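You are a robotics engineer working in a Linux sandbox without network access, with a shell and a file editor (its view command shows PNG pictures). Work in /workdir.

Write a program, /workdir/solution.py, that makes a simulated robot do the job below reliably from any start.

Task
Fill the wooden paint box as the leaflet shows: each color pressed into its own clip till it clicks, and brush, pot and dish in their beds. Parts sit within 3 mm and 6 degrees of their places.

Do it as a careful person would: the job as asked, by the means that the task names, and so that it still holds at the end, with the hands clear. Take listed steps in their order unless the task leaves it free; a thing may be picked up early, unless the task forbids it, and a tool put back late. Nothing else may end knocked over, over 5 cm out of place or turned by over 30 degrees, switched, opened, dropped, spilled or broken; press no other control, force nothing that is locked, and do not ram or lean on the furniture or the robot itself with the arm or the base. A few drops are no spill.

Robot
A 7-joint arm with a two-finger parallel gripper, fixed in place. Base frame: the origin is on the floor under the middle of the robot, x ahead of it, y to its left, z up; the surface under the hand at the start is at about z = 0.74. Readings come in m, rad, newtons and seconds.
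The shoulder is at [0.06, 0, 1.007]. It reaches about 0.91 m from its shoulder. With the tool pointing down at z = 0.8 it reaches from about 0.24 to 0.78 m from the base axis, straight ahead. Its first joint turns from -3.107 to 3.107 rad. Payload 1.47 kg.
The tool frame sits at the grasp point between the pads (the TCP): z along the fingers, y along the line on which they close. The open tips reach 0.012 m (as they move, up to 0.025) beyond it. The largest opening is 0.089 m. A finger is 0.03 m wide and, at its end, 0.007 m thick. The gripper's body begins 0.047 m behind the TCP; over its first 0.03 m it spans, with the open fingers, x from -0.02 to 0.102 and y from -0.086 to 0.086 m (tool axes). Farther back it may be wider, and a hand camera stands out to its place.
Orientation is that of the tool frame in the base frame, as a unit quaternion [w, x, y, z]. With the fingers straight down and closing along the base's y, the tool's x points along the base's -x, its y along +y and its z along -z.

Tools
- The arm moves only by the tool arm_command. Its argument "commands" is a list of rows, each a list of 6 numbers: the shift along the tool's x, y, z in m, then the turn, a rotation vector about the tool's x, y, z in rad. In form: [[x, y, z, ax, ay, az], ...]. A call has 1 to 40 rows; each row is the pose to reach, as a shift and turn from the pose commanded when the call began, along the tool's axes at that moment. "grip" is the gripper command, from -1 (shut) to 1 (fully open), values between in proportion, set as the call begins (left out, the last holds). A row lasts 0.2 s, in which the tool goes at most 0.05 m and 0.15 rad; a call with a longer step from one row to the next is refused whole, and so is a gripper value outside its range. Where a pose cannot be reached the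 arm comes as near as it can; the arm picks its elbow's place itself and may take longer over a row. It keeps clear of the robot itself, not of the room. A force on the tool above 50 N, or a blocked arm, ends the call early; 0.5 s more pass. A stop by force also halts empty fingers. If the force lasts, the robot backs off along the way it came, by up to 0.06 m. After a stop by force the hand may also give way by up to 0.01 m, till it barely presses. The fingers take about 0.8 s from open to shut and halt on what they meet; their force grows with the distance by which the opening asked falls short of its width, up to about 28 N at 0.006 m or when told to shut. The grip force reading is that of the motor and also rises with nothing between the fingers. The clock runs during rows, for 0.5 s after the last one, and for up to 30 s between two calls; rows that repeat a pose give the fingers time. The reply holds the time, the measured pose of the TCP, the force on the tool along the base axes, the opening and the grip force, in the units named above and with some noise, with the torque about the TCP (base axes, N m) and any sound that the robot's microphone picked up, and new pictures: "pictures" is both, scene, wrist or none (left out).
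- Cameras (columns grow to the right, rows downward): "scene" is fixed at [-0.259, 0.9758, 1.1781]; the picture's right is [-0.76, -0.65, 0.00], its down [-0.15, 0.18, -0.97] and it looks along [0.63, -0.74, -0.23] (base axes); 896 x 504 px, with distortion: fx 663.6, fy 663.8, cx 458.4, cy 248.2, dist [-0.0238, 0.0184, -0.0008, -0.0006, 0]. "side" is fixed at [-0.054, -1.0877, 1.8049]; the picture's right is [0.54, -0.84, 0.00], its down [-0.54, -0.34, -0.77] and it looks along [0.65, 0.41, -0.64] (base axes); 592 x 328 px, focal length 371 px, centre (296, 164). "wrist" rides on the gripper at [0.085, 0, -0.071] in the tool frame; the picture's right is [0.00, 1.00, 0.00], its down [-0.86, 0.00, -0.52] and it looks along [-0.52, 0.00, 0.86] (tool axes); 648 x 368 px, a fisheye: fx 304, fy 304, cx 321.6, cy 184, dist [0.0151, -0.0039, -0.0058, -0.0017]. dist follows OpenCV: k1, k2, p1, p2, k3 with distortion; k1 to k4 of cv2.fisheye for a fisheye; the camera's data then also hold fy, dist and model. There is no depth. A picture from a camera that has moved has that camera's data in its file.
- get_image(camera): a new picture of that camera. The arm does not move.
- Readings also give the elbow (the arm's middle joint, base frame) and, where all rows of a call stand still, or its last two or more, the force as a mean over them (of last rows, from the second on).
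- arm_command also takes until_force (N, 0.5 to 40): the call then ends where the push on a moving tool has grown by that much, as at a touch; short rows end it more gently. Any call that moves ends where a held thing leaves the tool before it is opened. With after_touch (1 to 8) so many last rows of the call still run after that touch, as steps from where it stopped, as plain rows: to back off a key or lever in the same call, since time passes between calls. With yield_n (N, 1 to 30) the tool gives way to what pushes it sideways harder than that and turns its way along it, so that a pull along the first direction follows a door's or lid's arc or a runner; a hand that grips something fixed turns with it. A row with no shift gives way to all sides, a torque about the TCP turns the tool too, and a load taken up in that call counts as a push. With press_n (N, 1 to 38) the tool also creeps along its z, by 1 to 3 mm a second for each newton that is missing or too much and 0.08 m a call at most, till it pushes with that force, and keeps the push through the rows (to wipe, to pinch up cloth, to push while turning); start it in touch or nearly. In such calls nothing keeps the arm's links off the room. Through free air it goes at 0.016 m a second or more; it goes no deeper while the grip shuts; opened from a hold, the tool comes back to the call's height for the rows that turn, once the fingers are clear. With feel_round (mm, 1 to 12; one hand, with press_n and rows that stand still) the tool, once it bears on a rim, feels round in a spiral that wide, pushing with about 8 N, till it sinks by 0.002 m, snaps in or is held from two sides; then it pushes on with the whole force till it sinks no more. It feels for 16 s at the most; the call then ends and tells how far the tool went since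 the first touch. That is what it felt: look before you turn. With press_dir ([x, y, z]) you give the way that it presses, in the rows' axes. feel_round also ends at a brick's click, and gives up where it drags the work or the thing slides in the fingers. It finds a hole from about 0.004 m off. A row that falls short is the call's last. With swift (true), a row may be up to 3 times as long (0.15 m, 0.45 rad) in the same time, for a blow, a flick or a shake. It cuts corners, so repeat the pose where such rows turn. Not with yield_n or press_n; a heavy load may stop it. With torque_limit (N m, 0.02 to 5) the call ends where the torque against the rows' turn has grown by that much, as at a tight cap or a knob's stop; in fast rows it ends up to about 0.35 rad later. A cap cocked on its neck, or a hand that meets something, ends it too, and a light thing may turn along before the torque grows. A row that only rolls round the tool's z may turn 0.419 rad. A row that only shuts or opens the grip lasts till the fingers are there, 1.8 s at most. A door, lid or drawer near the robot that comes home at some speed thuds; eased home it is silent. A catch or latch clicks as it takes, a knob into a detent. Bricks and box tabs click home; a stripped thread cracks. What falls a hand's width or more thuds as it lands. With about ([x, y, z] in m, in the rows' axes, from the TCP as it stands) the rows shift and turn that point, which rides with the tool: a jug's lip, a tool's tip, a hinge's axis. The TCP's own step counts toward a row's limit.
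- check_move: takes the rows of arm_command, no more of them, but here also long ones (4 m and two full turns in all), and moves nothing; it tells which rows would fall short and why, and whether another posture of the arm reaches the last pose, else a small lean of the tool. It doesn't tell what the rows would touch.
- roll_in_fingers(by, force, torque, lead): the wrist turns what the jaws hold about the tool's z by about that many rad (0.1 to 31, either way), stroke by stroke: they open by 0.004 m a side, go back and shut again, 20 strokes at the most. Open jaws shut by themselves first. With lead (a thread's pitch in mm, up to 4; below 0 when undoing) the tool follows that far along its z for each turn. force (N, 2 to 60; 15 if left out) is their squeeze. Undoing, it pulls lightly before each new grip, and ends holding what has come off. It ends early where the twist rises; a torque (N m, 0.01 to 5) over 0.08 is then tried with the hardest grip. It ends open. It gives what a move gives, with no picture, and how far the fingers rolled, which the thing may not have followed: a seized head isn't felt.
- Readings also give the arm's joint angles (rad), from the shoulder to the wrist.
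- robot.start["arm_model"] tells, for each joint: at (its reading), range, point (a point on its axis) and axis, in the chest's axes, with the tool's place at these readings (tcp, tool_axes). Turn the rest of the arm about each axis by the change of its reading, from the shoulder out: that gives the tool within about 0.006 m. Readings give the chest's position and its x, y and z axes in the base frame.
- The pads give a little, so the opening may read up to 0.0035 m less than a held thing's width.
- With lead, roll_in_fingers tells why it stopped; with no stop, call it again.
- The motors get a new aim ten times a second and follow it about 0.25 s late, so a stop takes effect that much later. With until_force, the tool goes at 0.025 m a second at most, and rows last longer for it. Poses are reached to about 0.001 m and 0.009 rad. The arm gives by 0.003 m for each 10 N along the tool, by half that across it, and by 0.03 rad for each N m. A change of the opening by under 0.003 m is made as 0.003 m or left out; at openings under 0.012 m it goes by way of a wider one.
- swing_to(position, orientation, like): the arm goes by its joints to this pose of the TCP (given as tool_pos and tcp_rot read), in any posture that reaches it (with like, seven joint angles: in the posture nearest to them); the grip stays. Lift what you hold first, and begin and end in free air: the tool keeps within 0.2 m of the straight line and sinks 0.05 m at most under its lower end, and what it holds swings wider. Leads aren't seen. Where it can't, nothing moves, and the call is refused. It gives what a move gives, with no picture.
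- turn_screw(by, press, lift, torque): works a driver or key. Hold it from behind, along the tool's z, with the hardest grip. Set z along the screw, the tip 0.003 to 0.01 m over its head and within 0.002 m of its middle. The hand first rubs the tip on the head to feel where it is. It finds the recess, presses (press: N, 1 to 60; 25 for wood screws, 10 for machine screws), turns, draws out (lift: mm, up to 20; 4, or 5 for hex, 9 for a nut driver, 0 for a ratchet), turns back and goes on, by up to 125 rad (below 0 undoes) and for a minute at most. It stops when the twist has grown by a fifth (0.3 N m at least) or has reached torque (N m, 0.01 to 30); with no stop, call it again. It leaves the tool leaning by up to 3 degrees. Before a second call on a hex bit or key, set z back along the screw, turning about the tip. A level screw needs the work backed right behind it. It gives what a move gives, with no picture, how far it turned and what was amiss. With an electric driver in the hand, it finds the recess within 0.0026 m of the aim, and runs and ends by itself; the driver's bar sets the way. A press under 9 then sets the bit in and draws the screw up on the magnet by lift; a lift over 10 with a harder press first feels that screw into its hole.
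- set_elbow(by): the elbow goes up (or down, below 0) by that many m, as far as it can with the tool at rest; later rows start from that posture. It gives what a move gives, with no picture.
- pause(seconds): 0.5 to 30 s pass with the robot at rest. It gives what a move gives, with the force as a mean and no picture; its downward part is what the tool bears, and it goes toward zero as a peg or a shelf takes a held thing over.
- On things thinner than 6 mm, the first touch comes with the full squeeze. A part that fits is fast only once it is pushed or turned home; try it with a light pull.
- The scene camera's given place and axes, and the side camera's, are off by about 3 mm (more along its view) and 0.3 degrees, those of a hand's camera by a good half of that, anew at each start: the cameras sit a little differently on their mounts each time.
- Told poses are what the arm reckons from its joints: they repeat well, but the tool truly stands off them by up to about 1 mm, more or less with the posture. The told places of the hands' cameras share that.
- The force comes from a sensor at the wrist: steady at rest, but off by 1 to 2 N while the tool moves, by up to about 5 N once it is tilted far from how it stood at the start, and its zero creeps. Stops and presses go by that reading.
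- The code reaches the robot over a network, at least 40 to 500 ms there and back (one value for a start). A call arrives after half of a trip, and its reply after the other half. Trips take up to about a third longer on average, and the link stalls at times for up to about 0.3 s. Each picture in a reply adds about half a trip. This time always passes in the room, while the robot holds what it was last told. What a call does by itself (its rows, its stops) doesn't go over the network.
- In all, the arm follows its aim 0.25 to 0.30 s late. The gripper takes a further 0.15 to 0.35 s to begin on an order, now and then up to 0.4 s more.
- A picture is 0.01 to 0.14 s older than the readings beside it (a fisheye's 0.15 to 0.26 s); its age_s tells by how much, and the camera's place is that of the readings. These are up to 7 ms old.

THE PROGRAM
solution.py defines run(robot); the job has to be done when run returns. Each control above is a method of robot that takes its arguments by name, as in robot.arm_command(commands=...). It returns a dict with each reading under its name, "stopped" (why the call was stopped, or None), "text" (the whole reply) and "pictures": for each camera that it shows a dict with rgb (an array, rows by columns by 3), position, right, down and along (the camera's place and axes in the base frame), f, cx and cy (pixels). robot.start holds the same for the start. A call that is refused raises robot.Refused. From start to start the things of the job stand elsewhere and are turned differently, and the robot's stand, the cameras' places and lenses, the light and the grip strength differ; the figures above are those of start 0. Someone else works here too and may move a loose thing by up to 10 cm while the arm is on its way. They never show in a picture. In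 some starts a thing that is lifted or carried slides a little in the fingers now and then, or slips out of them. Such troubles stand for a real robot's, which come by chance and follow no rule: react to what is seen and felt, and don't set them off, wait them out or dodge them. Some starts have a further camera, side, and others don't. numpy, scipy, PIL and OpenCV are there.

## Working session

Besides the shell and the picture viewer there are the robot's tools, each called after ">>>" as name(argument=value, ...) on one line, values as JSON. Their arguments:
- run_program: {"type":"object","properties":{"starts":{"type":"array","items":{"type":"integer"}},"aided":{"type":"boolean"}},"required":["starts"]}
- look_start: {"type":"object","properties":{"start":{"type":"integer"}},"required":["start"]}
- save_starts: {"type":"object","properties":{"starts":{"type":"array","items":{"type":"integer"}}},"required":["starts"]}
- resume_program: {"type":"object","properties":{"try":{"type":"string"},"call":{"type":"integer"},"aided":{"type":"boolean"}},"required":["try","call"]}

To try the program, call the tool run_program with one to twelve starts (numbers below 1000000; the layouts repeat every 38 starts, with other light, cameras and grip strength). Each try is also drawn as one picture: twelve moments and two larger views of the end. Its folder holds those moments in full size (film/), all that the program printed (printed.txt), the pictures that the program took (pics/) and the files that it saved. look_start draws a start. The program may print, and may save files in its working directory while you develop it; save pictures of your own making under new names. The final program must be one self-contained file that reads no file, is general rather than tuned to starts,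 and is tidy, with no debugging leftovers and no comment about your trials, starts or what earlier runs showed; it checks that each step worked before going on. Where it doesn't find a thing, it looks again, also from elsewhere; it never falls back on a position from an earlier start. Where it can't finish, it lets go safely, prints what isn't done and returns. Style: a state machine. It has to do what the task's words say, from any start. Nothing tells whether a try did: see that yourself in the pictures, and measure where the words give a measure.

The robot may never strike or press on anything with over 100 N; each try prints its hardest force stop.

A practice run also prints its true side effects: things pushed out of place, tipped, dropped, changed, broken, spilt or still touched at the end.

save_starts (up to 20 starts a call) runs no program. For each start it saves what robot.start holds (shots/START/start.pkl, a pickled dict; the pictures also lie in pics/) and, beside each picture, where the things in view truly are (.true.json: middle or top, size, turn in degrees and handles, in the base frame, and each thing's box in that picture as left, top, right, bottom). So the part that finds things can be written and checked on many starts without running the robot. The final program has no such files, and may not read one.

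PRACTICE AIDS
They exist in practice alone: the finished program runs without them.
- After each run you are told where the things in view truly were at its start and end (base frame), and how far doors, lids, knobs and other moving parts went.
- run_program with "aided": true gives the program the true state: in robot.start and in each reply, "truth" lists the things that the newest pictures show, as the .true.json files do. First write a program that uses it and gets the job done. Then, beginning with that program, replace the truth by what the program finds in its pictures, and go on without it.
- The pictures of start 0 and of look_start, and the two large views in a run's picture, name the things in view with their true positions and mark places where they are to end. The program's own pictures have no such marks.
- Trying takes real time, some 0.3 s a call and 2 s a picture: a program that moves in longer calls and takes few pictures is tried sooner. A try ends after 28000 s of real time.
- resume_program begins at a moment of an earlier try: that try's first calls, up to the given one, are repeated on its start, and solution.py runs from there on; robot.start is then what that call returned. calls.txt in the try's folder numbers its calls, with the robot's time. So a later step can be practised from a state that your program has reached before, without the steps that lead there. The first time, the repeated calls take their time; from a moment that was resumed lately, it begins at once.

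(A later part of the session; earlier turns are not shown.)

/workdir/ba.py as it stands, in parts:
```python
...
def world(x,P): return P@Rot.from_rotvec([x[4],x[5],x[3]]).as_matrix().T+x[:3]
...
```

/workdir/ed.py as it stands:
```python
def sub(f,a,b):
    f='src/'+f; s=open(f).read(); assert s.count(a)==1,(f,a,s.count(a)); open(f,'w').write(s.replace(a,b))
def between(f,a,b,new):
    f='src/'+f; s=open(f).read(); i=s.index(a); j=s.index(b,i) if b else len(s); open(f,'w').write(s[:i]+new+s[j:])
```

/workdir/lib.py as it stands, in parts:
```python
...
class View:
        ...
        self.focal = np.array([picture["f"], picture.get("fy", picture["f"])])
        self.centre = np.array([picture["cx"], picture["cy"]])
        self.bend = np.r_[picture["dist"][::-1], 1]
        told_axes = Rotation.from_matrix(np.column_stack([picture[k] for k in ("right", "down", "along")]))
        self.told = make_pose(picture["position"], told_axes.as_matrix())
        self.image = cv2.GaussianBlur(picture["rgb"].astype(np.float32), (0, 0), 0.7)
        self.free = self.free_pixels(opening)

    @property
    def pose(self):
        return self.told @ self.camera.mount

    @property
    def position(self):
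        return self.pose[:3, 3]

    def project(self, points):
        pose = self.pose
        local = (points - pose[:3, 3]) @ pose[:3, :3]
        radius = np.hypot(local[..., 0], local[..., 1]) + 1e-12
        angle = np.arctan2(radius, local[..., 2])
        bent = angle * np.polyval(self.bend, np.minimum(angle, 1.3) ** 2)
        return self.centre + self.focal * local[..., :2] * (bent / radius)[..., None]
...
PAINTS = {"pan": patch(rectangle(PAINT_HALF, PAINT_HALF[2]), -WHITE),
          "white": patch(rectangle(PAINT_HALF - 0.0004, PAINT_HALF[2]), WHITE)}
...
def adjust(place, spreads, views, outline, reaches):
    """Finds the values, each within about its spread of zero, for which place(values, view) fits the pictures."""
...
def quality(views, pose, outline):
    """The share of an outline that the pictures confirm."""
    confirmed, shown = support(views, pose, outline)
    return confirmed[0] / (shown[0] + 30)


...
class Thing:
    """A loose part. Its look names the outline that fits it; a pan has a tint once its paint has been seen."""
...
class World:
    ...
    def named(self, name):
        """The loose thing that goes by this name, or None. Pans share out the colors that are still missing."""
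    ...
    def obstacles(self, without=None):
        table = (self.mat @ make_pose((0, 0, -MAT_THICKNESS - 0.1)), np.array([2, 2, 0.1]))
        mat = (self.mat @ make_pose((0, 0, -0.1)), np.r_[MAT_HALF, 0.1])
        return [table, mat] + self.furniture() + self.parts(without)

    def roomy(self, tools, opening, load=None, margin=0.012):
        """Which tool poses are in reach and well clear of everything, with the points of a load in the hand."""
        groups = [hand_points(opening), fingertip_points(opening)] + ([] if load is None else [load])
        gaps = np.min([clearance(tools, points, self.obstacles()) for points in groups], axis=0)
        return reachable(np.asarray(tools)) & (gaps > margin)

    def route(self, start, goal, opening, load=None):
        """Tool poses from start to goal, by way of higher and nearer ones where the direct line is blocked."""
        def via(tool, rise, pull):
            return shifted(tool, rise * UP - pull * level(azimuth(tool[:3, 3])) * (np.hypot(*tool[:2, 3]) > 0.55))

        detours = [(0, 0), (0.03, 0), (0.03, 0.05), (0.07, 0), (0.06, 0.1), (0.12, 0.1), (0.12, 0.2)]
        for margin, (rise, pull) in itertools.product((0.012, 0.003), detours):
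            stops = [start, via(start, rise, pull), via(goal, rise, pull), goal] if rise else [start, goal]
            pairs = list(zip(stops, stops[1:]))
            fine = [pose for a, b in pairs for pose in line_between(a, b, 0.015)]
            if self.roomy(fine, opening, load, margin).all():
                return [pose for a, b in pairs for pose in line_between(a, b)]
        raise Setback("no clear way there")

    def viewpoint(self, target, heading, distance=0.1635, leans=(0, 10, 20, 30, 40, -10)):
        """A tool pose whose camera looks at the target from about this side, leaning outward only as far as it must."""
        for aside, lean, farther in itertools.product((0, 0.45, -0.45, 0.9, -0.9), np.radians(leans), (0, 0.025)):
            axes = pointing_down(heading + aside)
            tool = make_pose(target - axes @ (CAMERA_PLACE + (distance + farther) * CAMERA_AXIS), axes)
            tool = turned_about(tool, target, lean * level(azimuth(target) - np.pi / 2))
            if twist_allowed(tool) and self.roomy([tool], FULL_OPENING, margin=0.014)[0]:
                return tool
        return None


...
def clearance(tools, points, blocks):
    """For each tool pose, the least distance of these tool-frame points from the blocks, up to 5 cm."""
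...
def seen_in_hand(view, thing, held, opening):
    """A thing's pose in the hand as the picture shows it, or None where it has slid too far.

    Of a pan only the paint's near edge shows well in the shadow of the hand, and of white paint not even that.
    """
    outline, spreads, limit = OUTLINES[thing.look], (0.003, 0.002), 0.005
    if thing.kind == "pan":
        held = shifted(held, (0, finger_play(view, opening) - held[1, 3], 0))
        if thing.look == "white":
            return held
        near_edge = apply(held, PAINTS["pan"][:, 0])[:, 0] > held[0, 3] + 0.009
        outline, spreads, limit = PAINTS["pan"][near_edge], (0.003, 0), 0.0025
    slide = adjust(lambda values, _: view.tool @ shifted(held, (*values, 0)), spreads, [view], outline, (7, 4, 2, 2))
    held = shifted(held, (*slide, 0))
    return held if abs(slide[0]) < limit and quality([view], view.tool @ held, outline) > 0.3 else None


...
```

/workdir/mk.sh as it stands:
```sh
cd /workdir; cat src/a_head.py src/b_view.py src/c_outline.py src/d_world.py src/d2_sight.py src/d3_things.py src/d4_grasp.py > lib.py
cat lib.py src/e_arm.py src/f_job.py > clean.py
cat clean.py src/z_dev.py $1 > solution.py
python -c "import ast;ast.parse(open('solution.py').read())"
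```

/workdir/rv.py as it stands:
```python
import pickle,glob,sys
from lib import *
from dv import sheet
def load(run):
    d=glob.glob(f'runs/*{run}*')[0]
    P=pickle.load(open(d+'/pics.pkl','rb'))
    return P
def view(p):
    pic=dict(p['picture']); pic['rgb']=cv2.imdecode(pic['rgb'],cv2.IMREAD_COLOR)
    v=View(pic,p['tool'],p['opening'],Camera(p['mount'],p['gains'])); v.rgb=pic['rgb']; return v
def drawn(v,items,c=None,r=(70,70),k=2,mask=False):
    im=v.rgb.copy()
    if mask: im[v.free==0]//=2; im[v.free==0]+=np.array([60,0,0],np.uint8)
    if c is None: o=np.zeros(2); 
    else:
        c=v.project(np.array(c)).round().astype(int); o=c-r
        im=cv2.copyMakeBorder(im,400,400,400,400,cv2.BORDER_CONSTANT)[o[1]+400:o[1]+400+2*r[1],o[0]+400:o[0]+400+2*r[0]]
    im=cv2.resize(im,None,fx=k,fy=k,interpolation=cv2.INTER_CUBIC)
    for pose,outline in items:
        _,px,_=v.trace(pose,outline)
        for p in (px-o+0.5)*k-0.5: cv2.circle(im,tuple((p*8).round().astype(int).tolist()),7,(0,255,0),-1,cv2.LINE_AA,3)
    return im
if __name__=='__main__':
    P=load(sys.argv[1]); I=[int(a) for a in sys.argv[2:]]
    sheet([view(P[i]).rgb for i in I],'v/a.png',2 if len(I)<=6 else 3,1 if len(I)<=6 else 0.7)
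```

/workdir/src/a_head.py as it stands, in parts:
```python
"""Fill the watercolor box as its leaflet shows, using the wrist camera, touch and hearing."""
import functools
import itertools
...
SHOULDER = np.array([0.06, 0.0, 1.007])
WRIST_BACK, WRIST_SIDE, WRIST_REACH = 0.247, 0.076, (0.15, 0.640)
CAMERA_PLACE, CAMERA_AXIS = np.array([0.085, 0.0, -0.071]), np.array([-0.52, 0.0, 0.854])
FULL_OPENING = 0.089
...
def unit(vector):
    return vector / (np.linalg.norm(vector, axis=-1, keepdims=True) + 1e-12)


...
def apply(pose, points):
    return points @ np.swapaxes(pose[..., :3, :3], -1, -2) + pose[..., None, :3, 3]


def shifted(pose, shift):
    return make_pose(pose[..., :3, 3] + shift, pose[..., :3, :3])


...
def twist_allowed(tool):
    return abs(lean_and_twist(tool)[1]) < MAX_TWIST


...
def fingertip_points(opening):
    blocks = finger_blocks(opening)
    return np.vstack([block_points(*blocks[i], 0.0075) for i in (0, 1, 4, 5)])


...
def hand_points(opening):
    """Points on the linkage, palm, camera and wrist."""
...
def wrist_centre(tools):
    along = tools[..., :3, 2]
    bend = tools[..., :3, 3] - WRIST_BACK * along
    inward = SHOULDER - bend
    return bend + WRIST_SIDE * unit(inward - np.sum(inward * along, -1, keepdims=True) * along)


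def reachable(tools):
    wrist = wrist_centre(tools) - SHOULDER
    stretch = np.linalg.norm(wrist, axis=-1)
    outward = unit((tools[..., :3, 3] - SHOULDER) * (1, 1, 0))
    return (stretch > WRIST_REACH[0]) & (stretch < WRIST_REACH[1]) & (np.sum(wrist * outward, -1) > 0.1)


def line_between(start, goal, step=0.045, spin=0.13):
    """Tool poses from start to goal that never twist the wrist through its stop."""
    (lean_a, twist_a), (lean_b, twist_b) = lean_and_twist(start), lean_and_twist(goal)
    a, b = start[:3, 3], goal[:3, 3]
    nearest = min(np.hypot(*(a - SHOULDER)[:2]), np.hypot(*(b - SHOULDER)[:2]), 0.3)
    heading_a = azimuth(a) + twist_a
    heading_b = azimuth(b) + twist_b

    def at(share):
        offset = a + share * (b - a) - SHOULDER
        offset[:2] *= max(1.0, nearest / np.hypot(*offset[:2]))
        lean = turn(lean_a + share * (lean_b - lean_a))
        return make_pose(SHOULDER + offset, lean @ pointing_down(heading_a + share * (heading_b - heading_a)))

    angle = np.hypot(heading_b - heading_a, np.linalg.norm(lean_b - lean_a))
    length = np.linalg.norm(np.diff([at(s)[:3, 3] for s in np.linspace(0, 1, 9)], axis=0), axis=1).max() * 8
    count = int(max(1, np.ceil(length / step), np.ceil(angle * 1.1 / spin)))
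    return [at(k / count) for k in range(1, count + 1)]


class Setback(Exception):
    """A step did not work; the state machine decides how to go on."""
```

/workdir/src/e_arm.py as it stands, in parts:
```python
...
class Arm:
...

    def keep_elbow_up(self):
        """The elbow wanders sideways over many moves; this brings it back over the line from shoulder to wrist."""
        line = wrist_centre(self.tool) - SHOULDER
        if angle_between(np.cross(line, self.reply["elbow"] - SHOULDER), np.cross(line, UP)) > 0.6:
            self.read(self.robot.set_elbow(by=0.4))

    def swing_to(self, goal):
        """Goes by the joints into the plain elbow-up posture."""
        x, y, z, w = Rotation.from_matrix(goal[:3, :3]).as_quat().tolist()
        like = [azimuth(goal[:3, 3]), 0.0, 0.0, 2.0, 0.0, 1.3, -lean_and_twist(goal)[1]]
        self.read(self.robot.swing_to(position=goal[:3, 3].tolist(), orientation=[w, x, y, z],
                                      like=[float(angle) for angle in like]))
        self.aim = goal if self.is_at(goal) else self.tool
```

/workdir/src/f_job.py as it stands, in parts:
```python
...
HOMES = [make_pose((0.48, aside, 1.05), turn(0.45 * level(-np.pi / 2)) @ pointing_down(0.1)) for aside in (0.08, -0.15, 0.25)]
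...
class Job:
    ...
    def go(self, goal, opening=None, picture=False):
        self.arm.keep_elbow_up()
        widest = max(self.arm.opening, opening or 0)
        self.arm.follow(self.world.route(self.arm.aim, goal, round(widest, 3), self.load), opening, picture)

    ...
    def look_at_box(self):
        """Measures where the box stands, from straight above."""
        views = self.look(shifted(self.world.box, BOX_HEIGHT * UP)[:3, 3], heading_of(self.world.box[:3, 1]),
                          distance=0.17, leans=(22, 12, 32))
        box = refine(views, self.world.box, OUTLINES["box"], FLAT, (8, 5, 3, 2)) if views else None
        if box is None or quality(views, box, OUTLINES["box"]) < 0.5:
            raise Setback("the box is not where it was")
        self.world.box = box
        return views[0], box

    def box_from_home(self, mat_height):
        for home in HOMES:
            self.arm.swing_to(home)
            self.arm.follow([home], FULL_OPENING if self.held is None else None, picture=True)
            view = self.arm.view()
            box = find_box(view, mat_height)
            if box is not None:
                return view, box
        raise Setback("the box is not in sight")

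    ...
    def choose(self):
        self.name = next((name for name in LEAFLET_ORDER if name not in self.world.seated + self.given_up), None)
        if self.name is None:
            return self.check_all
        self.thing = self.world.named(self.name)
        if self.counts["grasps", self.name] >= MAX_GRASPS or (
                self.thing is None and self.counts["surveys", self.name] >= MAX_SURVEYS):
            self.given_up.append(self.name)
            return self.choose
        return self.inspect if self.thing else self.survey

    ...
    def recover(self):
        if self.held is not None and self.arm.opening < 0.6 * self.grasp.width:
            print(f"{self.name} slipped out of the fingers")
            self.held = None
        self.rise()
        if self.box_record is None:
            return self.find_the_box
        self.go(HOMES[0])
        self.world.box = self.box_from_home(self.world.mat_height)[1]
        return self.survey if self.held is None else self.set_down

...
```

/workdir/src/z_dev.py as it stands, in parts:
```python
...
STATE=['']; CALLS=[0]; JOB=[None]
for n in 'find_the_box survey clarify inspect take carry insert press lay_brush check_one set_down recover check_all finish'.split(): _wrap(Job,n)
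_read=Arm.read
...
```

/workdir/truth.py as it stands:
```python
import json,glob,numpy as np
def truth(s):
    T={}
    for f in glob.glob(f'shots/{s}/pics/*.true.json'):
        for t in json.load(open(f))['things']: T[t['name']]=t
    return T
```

```bash
cd /workdir && for s in 15 37; do grep -B4 -A3 '^!!' runs/014_start$s/log.txt | cut -c1-620; done; grep -h 'grasp False' runs/014_*/log.txt | cut -c1-100
```

```text
   elbow [0.3061, -0.05, 1.1671] [0.271, 0.05, 1.2112] [-0.4, 0.9, 0.9, 2.5, -0.2, -0.8, -0.8] [0.2, 0.6, 0.3, 2.5, -0.6, -0.9, -0.2] [-0.5, -0.4, 0.1] 1.6 None
      [0.5112, 0.0494, 0.8394]  F [0.7, -1.1, -0.1] gap 0.0883  
      pic 82
== inspect brown t 767.6 call 305
!! Setback('the arm did not get there (out of reach)') time_s: 770.0 / tool_pos: [0.4966, 0.2225, 0.8318] / tcp_rot: [-0.031, 0.976, -0.194, 0.092] / contact_force: [0.4, -1.7, -0.5] / moment: [0.3, 0.03, 0.01] / finger_gap: 0.0888 / grasp_force: 0.1 / joint angles: [1.311, 1.606, -1.792, 1.801, -1.477, -1.635, 3.061] / elbow: [0.1849, 0.2699, 1.008] / out of reach, approached as far as the arm can: row 5 (row 5: joint 6, 7 at its end (1 is at the sho
   thing pan [0.4872, 0.3922, 0.7617] tilt 29 [0.4647, -0.947, -0.4155] orange
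== recover brown t 770.0 call 306
   elbow [0.1829, 0.2689, 1.0441] [0.1829, 0.2689, 1.0441] [1.3, 1.5, -1.8, 1.8, -1.6, -1.6, 3.1] [1.3, 1.5, -1.8, 1.8, -1.6, -1.6, 3.1] [0.0, 0.1, 0.2] 1.1 None
      [0.5153, 0.1894, 0.8381]  F [-0.1, -0.4, -0.3] gap 0.0884  
      pic 70
== inspect teal t 663.3 call 256
      pic 71
!! Setback('the arm did not get there (out of reach)') time_s: 673.5 / tool_pos: [0.5697, -0.1375, 0.8244] / tcp_rot: [0.002, 0.984, 0.176, -0.001] / contact_force: [-0.3, -0.6, -1.1] / moment: [0.08, -0.03, -0.01] / finger_gap: 0.0884 / grasp_force: 0.1 / joint angles: [-0.822, 1.475, 1.623, 1.248, 1.642, -1.653, -3.063] / elbow: [0.2971, -0.1779, 1.038] / out of reach, approached as far as the arm can: row 20 (row 20: joint 6, 7 at its end (1 is at 
   thing pan [0.5715, -0.1388, 0.7619] tilt 29 [-1.3477, -0.1447, -0.3475] teal
== recover teal t 673.5 call 258
!! Setback('the arm did not get there (out of reach)') time_s: 674.9 / tool_pos: [0.5694, -0.1368, 0.8483] / tcp_rot: [0.004, 0.984, 0.176, 0.002] / contact_force: [-0.1, -0.2, -0.7] / moment: [0.01, 0.02, 0.01] / finger_gap: 0.0884 / grasp_force: 0.2 / joint angles: [-0.817, 1.412, 1.607, 1.237, 1.702, -1.656, -3.067] / elbow: [0.2958, -0.1749, 1.0548] / out of reach, approached as far as the arm can: row 3 (row 3: joint 6, 7 at its end (1 is at the 
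== recover teal t 674.9 call 259
   elbow [0.296, -0.175, 1.0561] [0.296, -0.175, 1.0561] [-0.8, 1.4, 1.6, 1.2, 1.7, -1.7, -3.1] [-0.8, 1.4, 1.6, 1.2, 1.7, -1.7, -3.1] [0.0, 0.0, 0.0] 1.1 None
      pic 72
   grasp False 0.032 0.043 30.0 gap 0.032 [-0.0045, 0.0, 0.027]
   grasp False 0.022 0.033 8.0 gap 0.0221 [-0.0041, 0.0, 0.0229]
   grasp False 0.032 0.043 17.0 gap 0.032 [-0.005, 0.0, 0.0208]
   grasp False 0.012 0.023 10.0 gap 0.012 [-0.0005, 0.0, 0.024]
   grasp False 0.032 0.043 0.0 gap 0.032 [-0.0045, 0.0, 0.0254]
   grasp False 0.022 0.033 0.0 gap 0.022 [-0.0047, 0.0, 0.0278]
   grasp False 0.022 0.033 7.0 gap 0.022 [-0.0041, 0.0, 0.0254]
   grasp False 0.022 0.033 12.0 gap 0.022 [-0.004, 0.0, 0.028]
   grasp False 0.012 0.0301 20.0 gap 0.0124 [0.0002, -0.0, 0.0279]
   grasp False 0.032 0.043 30.0 gap 0.0319 [-0.0033, 0.0, 0.0269]
   grasp False 0.032 0.043 30.0 gap 0.0319 [-0.0045, 0.0, 0.0252]
   grasp False 0.032 0.043 0.0 gap 0.0319 [-0.0047, 0.0, 0.0196]
   grasp False 0.032 0.043 10.0 gap 0.0319 [0.0012, 0.0, 0.0233]
   grasp False 0.032 0.043 0.0 gap 0.0319 [-0.0143, 0.0, 0.018]
   grasp False 0.012 0.023 36.0 gap 0.0121 [0.0011, -0.0, 0.0275]
   grasp False 0.032 0.043 0.0 gap 0.032 [-0.0038, 0.0, 0.0268]
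   grasp False 0.032 0.043 17.0 gap 0.032 [-0.0049, 0.0, 0.0229]
   grasp False 0.032 0.043 10.0 gap 0.032 [-0.0043, 0.0, 0.0229]
   grasp False 0.012 0.0393 30.0 gap 0.0125 [0.0013, -0.0, 0.0311]
   grasp False 0.032 0.043 30.0 gap 0.032 [-0.0088, 0.0, 0.0237]
   grasp False 0.032 0.043 0.0 gap 0.032 [0.006, 0.0, 0.0203]
   grasp False 0.032 0.043 0.0 gap 0.032 [0.0066, 0.0, 0.0237]
   grasp False 0.012 0.017 7.0 gap 0.0124 [-0.0002, -0.0, 0.0223]
```

```bash
cd /workdir && export OMP_NUM_THREADS=1 OPENBLAS_NUM_THREADS=1 && cat > t_a.py <<'E'
from rv import *
import collections
J=collections.defaultdict(list)
for r in sorted(glob.glob('runs/01[34]_*')):
    P=load(r[5:])
    for p in P: J[p['state'].split()[0]].append(p['joints'][5])
    for p in P:
        if p['state']=='carry white':
            v=view(p); h=seen_in_hand(v,Thing('pan',None),p['held'],p['opening'])
            held=p['held']; ne=PAINTS['pan'][apply(held, PAINTS["pan"][:, 0])[:, 0] > held[0, 3] + 0.009]
            x=adjust(lambda values, _: v.tool @ shifted(held, (*values, 0)), (0.003,0), [v], ne, (7, 4, 2, 2))
            print(r,(x*1e3).round(1),quality([v],v.tool@shifted(held,(*x,0)),ne).round(2))
    print('   j6 at box',[round(p['joints'][5],1) for p in P if p['state'].startswith('check')], 'min other',min((round(p['joints'][5],1),p['state']) for p in P if not p['state'].startswith(('check','set_down'))))
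for k,v in J.items(): print(k,np.percentile(v,[0,5,50,100]).round(2))
E
python t_a.py; grep -h '   elbow' runs/014_start6/log.txt | cut -c1-150 | tail -14
```

```text
runs/013_start0 [1. 0.] 0.41
   j6 at box [0.1, 0.1, 0.1, 0.1, 0.1, 0.1, 0.1, 0.1, 0.1, 0.1, 0.1, 0.1, 0.1, 0.1, 0.1, 0.1] min other (0.1, 'find_the_box None')
runs/013_start30 [-1.6  0. ] 0.69
   j6 at box [0.3, 0.3, 0.3, 0.3, 0.2, 0.2, 0.2, 0.2, 0.2, 0.1, 0.2, 0.2, 0.2, 0.2, 0.2, 0.2] min other (0.2, 'find_the_box None')
runs/013_start9 [-1.8  0. ] 0.66
   j6 at box [0.1, 0.1, 0.1, 0.1, 0.1, 0.1, 0.1, 1.2, 1.3, 1.4, 1.5, 1.5, 1.5, 1.6, 1.6, 1.6] min other (0.1, 'find_the_box None')
runs/014_start1 [2. 0.] 0.64
   j6 at box [0.1, 0.1, 0.1, 0.1, 0.1, 0.1, 0.1, 0.1, 0.1, 0.1, 0.1, 0.1, 0.1, 0.1, 0.1, 0.1] min other (0.1, 'find_the_box None')
runs/014_start15 [0.7 0. ] 0.48
   j6 at box [0.1, 0.1, 0.1, 0.1, 0.1, 0.1, 0.1, 0.1, 0.1, 0.1, 0.1, 0.1, 0.1, 0.1, 0.1, 0.1] min other (0.1, 'find_the_box None')
runs/014_start26 [0.6 0. ] 0.54
   j6 at box [0.1, 0.1, 0.1, 0.1, 0.1, 0.1, 0.1, 0.1, 0.1, 0.1, 0.1, 0.1, 0.1, 0.1, 0.1, 0.1] min other (0.1, 'find_the_box None')
runs/014_start34 [-0.8  0. ] 0.67
   j6 at box [0.2, 0.2, 0.2, 0.2, 0.2, 0.2, 0.2, 0.2, 0.2, 0.2, 0.2, 0.2, 0.2, 0.2, 0.2, 0.2] min other (0.1, 'take orange')
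runs/014_start37 [-1.5  0. ] 0.61
   j6 at box [0.2, 0.2, 0.2, 0.2, 0.2, 0.2, 0.2, 0.2, 0.2, 0.2, 0.2, 0.2, 0.2, 0.2, 0.2, 0.2] min other (-1.2, 'inspect teal')
runs/014_start6 [-0.5  0. ] 0.43
   j6 at box [0.1, 0.1, 0.1, 0.1, 0.1, 0.1, 0.1, 0.1, 0.1, 0.1, 0.1, 0.1, 0.1, 0.1, 0.1, 0.1] min other (-0.3, 'take orange')
find_the_box [0.13 0.13 0.76 0.93]
survey [0.12 0.14 0.41 0.87]
clarify [0.6  0.63 0.94 1.33]
inspect [-1.17  0.59  0.85  1.79]
take [-0.32  0.55  0.85  1.78]
carry [0.68 0.69 0.77 1.83]
check_one [0.12 0.12 0.14 1.57]
set_down [-0.52  0.12  0.14  1.56]
recover [0.78 0.78 0.79 0.79]
check_all [0.13 0.13 0.15 1.57]
   elbow [0.278, 0.098, 1.185] [0.2651, 0.0379, 1.2192] [-2.5, -0.8, 2.1, 1.7, 0.8, 1.1, -0.3] [-2.8, -0.6, 2.6, 1.7, 0.4, 0.9, -0.1] [-0.1, 0.1, 0.1]
   elbow [0.246, 0.1378, 1.1941] [0.2159, 0.0041, 1.261] [-2.3, -0.8, 1.9, 2.0, 0.9, 1.1, 1.0] [-3.0, -0.4, 2.8, 2.0, 0.2, 0.8, 1.4] [0.0, -0.5, -0.1]
   elbow [0.216, 0.2212, 1.1321] [0.2611, 0.1051, 1.2] [-2.0, -1.1, 2.0, 1.4, 1.0, 1.3, 1.9] [-2.6, -0.7, 3.0, 1.5, 0.1, 1.0, 2.4] [-0.4, 0.0, -0.5] 1
   elbow [-0.0171, -0.197, 1.2169] [0.006, -0.06, 1.2941] [-2.2, 0.8, 1.9, 2.8, -1.0, 1.0, -0.8] [-2.7, 0.4, 2.5, 2.8, -0.4, 0.6, -1.3] [0.4, 0.1, -0.
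   elbow [0.2571, 0.111, 1.2] [0.1851, -0.004, 1.2767] [-2.4, -0.8, 1.7, 2.2, 1.0, 1.1, 0.8] [-2.9, -0.3, 2.3, 2.2, 0.3, 0.7, 1.2] [-0.4, 0.5, -0.5] 1
   elbow [0.064, 0.189, 1.2372] [0.1118, 0.124, 1.2719] [-1.3, -0.6, 1.9, 2.2, 0.8, 0.9, 1.9] [-1.7, -0.3, 2.3, 2.2, 0.4, 0.7, 2.2] [0.0, 0.0, -0.2] 1
   elbow [0.268, 0.1851, 1.111] [0.2851, 0.1521, 1.1291] [-2.3, -1.1, 2.5, 1.0, 0.7, 1.1, 1.3] [-2.5, -1.0, 2.9, 1.1, 0.3, 1.0, 1.4] [-0.1, -0.1, -0.3
   elbow [0.29, 0.1819, 1.0573] [0.3051, 0.149, 1.0852] [-2.3, -1.3, 2.1, 0.7, 1.0, 1.3, 1.6] [-2.6, -1.1, 2.9, 0.8, 0.2, 1.2, 1.8] [0.0, 0.0, -0.5] 1
   elbow [0.137, 0.2351, 1.173] [0.2049, 0.133, 1.23] [-1.7, -0.9, 2.1, 1.7, 0.9, 1.1, 1.2] [-2.3, -0.6, 2.9, 1.7, 0.1, 0.9, 1.6] [-0.3, -0.3, -0.2] 1
   elbow [0.326, -0.005, 1.14] [0.3236, -0.009, 1.144] [-3.0, -1.0, 2.2, 1.3, 0.8, 1.2, 1.2] [-3.0, -1.0, 2.3, 1.3, 0.7, 1.2, 1.2] [-0.4, -0.7, 0.2] 1
   elbow [0.3271, -0.006, 1.1389] [0.324, -0.01, 1.1439] [-3.0, -1.0, 2.3, 1.3, 0.8, 1.2, -1.9] [-3.0, -1.0, 2.3, 1.3, 0.7, 1.2, -1.9] [-0.1, -0.1, -0
   elbow [0.343, 0.0219, 1.097] [0.324, -0.0112, 1.1452] [-2.9, -1.2, 1.9, 1.3, 1.1, 1.4, 1.2] [-3.0, -1.0, 2.3, 1.3, 0.7, 1.2, 1.3] [-0.6, -0.1, 0.0]
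   elbow [0.2699, 0.153, 1.153] [0.2792, 0.105, 1.18] [-2.4, -0.9, 2.3, 1.4, 0.7, 1.2, 1.2] [-2.6, -0.8, 2.7, 1.4, 0.4, 1.0, 1.4] [0.1, -0.4, 0.4] 1.5
   elbow [0.266, 0.1739, 1.134] [0.2831, 0.0699, 1.1919] [-2.3, -1.0, 2.1, 1.3, 0.9, 1.3, 1.0] [-2.8, -0.7, 3.0, 1.4, 0.1, 1.0, 1.4] [-0.2, -0.1, -0.5
```

```bash
cd /workdir && export OMP_NUM_THREADS=1 OPENBLAS_NUM_THREADS=1 && cat > t_a.py <<'E'
from rv import *
T=[];J=[];S=[]
for r in sorted(glob.glob('runs/01[34]_*')):
    for p in load(r[5:]): T.append(p['tool']);J.append(p['joints']);S.append(p['state'].split()[0])
T=np.array(T);J=np.array(J);S=np.array(S); pickle.dump((T,J,S),open('v/joints.pkl','wb'))
def bend(tools,L1=0.298,L2=0.351):
    wrist=wrist_centre(tools)-SHOULDER; d=np.linalg.norm(wrist,axis=-1); outward=unit(wrist*(1,1,0))
    fore=np.arcsin(wrist[...,2]/d)-np.arccos(np.clip((d**2+L2**2-L1**2)/(2*d*L2),-1,1))
    along=tools[...,:3,2]
    return fore+np.pi/2-np.arctan2(np.sum(along*outward,-1),-along[...,2])
b=bend(T); ok=(np.abs(J[:,2])<0.35)&(np.abs(J[:,4])<0.5)
e=(b-J[:,5])[ok]; print(ok.sum(),np.percentile(e,[0,5,50,95,100]).round(2))
for s in set(S): print(s,np.percentile(b[S==s],[0,5,50,100]).round(2))
for lo,hi in((-1,0),(0,.1),(.1,.2),(.2,.3),(.3,.4),(.4,.6),(.6,2)):
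    m=(b>lo)&(b<=hi)
    if m.any(): print(lo,hi,m.sum(),'j6',np.percentile(J[m,5],[5,50,95]).round(2),'|j3|',np.percentile(np.abs(J[m,2]),[50,90]).round(2),'|j5|',np.percentile(np.abs(J[m,4]),[50,90]).round(2))
E
python t_a.py; cat t_plan.py
```

```text
810 [0.16 0.2  0.22 0.22 0.23]
survey [0.35 0.36 0.63 1.08]
check_all [0.35 0.35 0.36 0.42]
find_the_box [0.35 0.35 0.98 1.15]
carry [0.89 0.9  0.97 1.14]
recover [0.98 0.99 0.99 0.99]
clarify [0.82 0.85 1.09 1.52]
take [-0.1   0.77  0.99  1.48]
inspect [0.67 0.81 1.01 1.5 ]
set_down [0.34 0.34 0.36 0.42]
check_one [0.34 0.34 0.36 0.42]
-1 0 3 j6 [-0.28  0.06  0.07] |j3| [0.2  0.24] |j5| [1.86 1.93]
0.3 0.4 200 j6 [0.12 0.13 1.33] |j3| [0.26 1.77] |j5| [0.04 0.65]
0.4 0.6 101 j6 [0.19 0.29 0.38] |j3| [0.17 0.36] |j5| [0.07 0.2 ]
0.6 2 1063 j6 [0.55 0.78 1.28] |j3| [0.3  1.63] |j5| [0.17 0.67]
from lib import *
from truth import truth
from dv import tname,data
import time,sys
def world_of(s):
    T=truth(s) if s!=1 else data(1)[9]['truth']
    if 'wooden paint box' not in T: return None,None
    b=np.array(T['wooden paint box']['centre'])-[0,0,0.01]
    box=make_pose(b,turn((0,0,-np.pi/2))); W=World(box,box@make_pose((0,MAT_FROM_BOX,0))); N={}
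    for k in LEAFLET_ORDER:
        t=T[tname(k)]; R=turn(np.radians(t['yaw'])*UP); p=np.array(t['centre']); kind=kind_of(k)
        if kind=='brush':
            p[2]=max(p[2],0.755)
        elif t['tilt']>80: R=R@turn((0,np.pi/2,0))
        elif t['tilt']>3:
            L=W.leans_near(p,0.03)[0][0]; R=turn(unit(L)*np.radians(t['tilt']))@R
        N[k]=Thing(kind,make_pose(p,R)); W.loose.append(N[k])
    return W,N
if __name__=='__main__':
  for s in map(int,sys.argv[1:]):
    W,N=world_of(s)
    if W is None: continue
    o=[];t0=time.time()
    for k in LEAFLET_ORDER:
        th=N[k]; r=np.linalg.norm((th.position-SHOULDER)[:2])
        vp=[W.viewpoint(th.position,azimuth(th.position)+a) is not None for a in(np.pi/2,-np.pi/2)]
        if not all(vp): o.append(f'{k}:NOVIEW{vp}')
        try:
            g=plan_grasp(W,th,[])
            if not g.plain:
                held=squared_up(np.linalg.inv(g.tool)@th.pose,th.kind); d=plan_set_down(W,th,held,g.width,g.tool)
                if k=='brush' or np.degrees(th.tilt)<1: o.append(f'{k}(r{r:.2f},t{np.degrees(th.tilt):.0f})w{g.width*1e3:.0f}+{(g.opening-g.width)*1e3:.0f} lean{np.degrees(angle_between(g.tool[:3,2],-UP)):.0f}>{np.degrees(angle_between(d[:3,2],-UP)):.0f}/t{np.degrees(angle_between((d@held)[:3,2],UP)):.0f} c{pad_contact(th,g.tool[None],g.tool[:3,1],g.width)[0]*1e3:.0f}')
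        except Setback: o.append(f'{k}(r{r:.2f},t{np.degrees(th.tilt):.0f}) FAIL')
        W.loose.remove(th); W.seated.append(k)
    print(s,round(time.time()-t0),' | '.join(o),flush=True)
```

```bash
cd /workdir && export OMP_NUM_THREADS=1 OPENBLAS_NUM_THREADS=1 && python - <<'E'
from ed import *
between('a_head.py','def reachable','def line_between','''def reachable(tools, least_bend=0.3):
    """Which tool poses the arm reaches with its elbow up and its wrist bent inward, well short of straight."""
    wrist, along = wrist_centre(tools) - SHOULDER, tools[..., :3, 2]
    stretch = np.linalg.norm(wrist, axis=-1)
    outward = unit((tools[..., :3, 3] - SHOULDER) * (1, 1, 0))
    droop = np.arccos(np.clip((stretch ** 2 + FOREARM ** 2 - UPPER_ARM ** 2) / (2 * stretch * FOREARM), -1, 1))
    forearm_lean = np.arccos(-wrist[..., 2] / stretch) - droop - FOREARM_SKEW
    bend = forearm_lean - np.arctan2(np.sum(along * outward, -1), -along[..., 2])
    return (stretch < WRIST_REACH) & (np.sum(wrist * outward, -1) > 0.12) & (bend > least_bend)


''')
sub('a_head.py','WRIST_BACK, WRIST_SIDE, WRIST_REACH = 0.247, 0.076, (0.15, 0.640)','UPPER_ARM, FOREARM, FOREARM_SKEW = 0.298, 0.351, 0.22\nWRIST_BACK, WRIST_SIDE, WRIST_REACH = 0.247, 0.076, 0.640')
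f='d_world.py'
between(f,'    def roomy','    def route','''    def room(self, tools, opening, load=None):
        """How near the hand, with the points of a load in it, comes to anything at these tool poses."""
        groups = [hand_points(opening), fingertip_points(opening)] + ([] if load is None else [load])
        return min(clearance(tools, points, self.obstacles()).min() for points in groups)

''')
between(f,'        for margin, (rise, pull) in','    def viewpoint','''        ways = []
        for rise, pull in detours:
            stops = [start, via(start, rise, pull), via(goal, rise, pull), goal] if rise else [start, goal]
            pairs = list(zip(stops, stops[1:]))
            fine = np.array([pose for a, b in pairs for pose in line_between(a, b, 0.015)])
            room, in_reach = self.room(fine, opening, load), reachable(fine, 0.15).mean()
            ways.append(((room > 0.003, in_reach, min(room, 0.012)), pairs))
            if in_reach == 1 and room > 0.012:
                break
        (clear, _, _), pairs = max(ways, key=lambda way: way[0])
        if not clear:
            raise Setback("no clear way there")
        return [pose for a, b in pairs for pose in line_between(a, b)]

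''')
sub(f,'if twist_allowed(tool) and self.roomy([tool], FULL_OPENING, margin=0.014)[0]:','if twist_allowed(tool) and reachable(tool) and self.room([tool], FULL_OPENING) > 0.014:')
f='d3_things.py'
sub(f,'''    Of a pan only the paint's near edge shows well in the shadow of the hand, and of white paint not even that.
''','''    Of a pan only the paint's near edge shows well in the shadow of the hand; the fingers tell the rest.
''')
sub(f,'''        if thing.look == "white":
            return held
''','')
sub(f,'(0.003, 0), 0.0025','(0.003, 0), 0.003')
sub(f,'''    return held if abs(slide[0]) < limit and quality([view], view.tool @ held, outline) > 0.3 else None''','''    shown = thing.look == "white" or quality([view], view.tool @ held, outline) > 0.3
    return held if shown and abs(slide[0]) < limit else None''')
sub('e_arm.py','''    def keep_elbow_up''','''    @property
    def contorted(self):
        """Whether the upper arm has rolled over or the wrist has bent through, which brings joints near their ends."""
        joints = self.reply["joint angles"]
        return abs(joints[2]) > 1.5 or joints[5] < 0

    def keep_elbow_up''')
f='f_job.py'
sub(f,'leans=(22, 12, 32)','leans=(10, 2, 20, 30)')
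sub(f,'''    def box_from_home(''','''    def go_home(self):
        """Rises clear of the table, as far as the joints allow, and swings into the plain posture."""
        with contextlib.suppress(Setback):
            self.rise()
        with contextlib.suppress(Setback):
            self.go(HOMES[0])
        self.arm.swing_to(HOMES[0])

    def box_from_home(''')
sub(f,'''        self.thing = self.world.named(self.name)
''','''        if self.arm.contorted:
            self.go_home()
        self.thing = self.world.named(self.name)
''')
sub(f,'''        self.rise()
        if self.box_record is None:
            return self.find_the_box
        self.go(HOMES[0])
''','''        if self.box_record is None:
            self.rise()
            return self.find_the_box
        self.go_home()
''')
sub('a_head.py','import functools','import contextlib\nimport functools')
sub('z_dev.py',"recover check_all finish'","recover check_all finish go_home'")
E
sh mk.sh; python - <<'E'
from lib import *
import pickle
T,J,S=pickle.load(open('v/joints.pkl','rb'))
for s in set(S): print(s,reachable(T[S==s]).mean().round(3),reachable(T[S==s],0.15).mean().round(3))
E
(python t_plan.py $(seq 0 18) > v/p1.txt &  python t_plan.py $(seq 19 37) > v/p2.txt; wait); cat v/p1.txt v/p2.txt
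```

```text
recover 1.0 1.0
check_one 0.0 0.333
clarify 1.0 1.0
survey 0.726 0.942
take 0.969 0.979
find_the_box 0.833 0.889
inspect 1.0 1.0
check_all 0.0 0.333
carry 1.0 1.0
set_down 0.0 0.333
0 1 brush(r0.69,t0)w12+11 lean0>0/t0 c3
1 1 brush(r0.74,t0)w12+11 lean10>10/t0 c3
3 1 black(r0.37,t0)w32+11 lean0>0/t0 c10 | brush(r0.76,t0)w12+11 lean20>20/t0 c3
4 1 purple(r0.68,t0)w22+11 lean0>0/t0 c6 | blue(r0.73,t0)w32+11 lean10>10/t0 c7 | brush(r0.81,t0)w12+11 lean20>20/t0 c5
5 1 pink(r0.73,t0)w32+11 lean10>10/t0 c7 | brush(r0.78,t0)w12+11 lean10>10/t0 c3
6 2 purple(r0.67,t0)w32+11 lean0>0/t0 c10 | brush(r0.74,t0)w12+5 lean7>0/t7 c3
7 1 
8 1 
9 1 purple(r0.72,t0)w32+11 lean10>10/t0 c7 | brush(r0.65,t0)w12+11 lean0>0/t0 c3 | dish(r0.74,t0)w48+11 lean10>10/t0 c10
10 1 brush(r0.77,t0)w12+11 lean10>10/t0 c3
11 1 black(r0.41,t0)w22+11 lean0>0/t0 c6 | brush(r0.74,t0)w12+11 lean10>10/t0 c3
12 1 pink(r0.77,t0)w32+11 lean20>20/t0 c7 | brush(r0.82,t0)w12+11 lean20>20/t0 c3
13 1 brush(r0.73,t0)w12+11 lean10>10/t0 c3
14 1 blue(r0.73,t0)w32+11 lean10>10/t0 c7 | black(r0.34,t0)w22+11 lean0>0/t0 c6 | brush(r0.74,t0)w12+11 lean10>10/t0 c3
16 1 purple(r0.74,t0)w32+11 lean10>10/t0 c7 | brush(r0.74,t0)w12+11 lean10>10/t0 c3
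17 1 yellow(r0.74,t0)w22+11 lean10>10/t0 c7 | purple(r0.72,t0)w32+11 lean20>20/t0 c7 | brush(r0.83,t0)w12+11 lean30>30/t0 c3 | dish(r0.74,t0)w48+11 lean10>10/t0 c10
18 1 black(r0.74,t0)w32+11 lean10>10/t0 c7 | brush(r0.75,t0)w12+11 lean10>10/t0 c3
19 1 purple(r0.74,t0)w32+11 lean10>10/t0 c7 | blue(r0.72,t0)w32+11 lean0>0/t0 c10 | brush(r0.76,t0)w12+11 lean10>10/t0 c3 | dish(r0.72,t0)w48+11 lean0>0/t0 c10
20 1 brush(r0.74,t0)w12+11 lean10>10/t0 c3
21 1 brush(r0.73,t0)w12+11 lean20>20/t0 c6 | dish(r0.74,t0)w48+11 lean10>10/t0 c10 | pot(r0.73,t0)w38+11 lean10>10/t0 c7
22 1 purple(r0.74,t0)w22+11 lean10>10/t0 c7 | brush(r0.82,t0)w12+11 lean30>30/t0 c4
23 1 
24 1 
25 1 white(r0.43,t0)w32+11 lean0>0/t0 c9 | pink(r0.77,t0)w32+11 lean20>20/t0 c7 | blue(r0.82,t0)w32+11 lean40>40/t0 c6 | brush(r0.85,t0)w12+11 lean30>30/t0 c4
26 2 brush(r0.75,t0)w12+18 lean20>20/t0 c3
27 1 dish(r0.72,t0)w48+11 lean0>0/t0 c10
28 1 
29 1 yellow(r0.78,t0)w32+11 lean20>20/t0 c7 | pink(r0.42,t0)w32+11 lean0>0/t0 c10 | brush(r0.83,t0)w12+66 lean40>40/t0 c3
30 1 brush(r0.82,t0)w12+18 lean40>40/t0 c3 | pot(r0.75,t0)w38+11 lean10>10/t0 c7
32 1 blue(r0.69,t0)w32+11 lean0>0/t0 c10 | dish(r0.81,t0)w48+11 lean20>20/t0 c6
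34 1 purple(r0.76,t0)w32+11 lean10>10/t0 c7 | black(r0.72,t0)w32+11 lean0>0/t0 c9 | brush(r0.82,t0)w12+11 lean40>40/t0 c5
35 2 blue(r0.69,t0)w22+11 lean0>0/t0 c6 | brush(r0.78,t0)w12+18 lean30>30/t0 c3
36 1 purple(r0.75,t0)w22+11 lean10>10/t0 c6 | blue(r0.72,t0)w32+11 lean10>10/t0 c7 | black(r0.71,t0)w32+11 lean0>0/t0 c10 | brush(r0.80,t0)w12+11 lean20>20/t0 c3 | pot(r0.71,t0)w38+11 lean0>0/t0 c10
37 1 black(r0.75,t0)w32+11 lean10>10/t0 c7 | brush(r0.79,t0)w12+18 lean40>40/t0 c3
```

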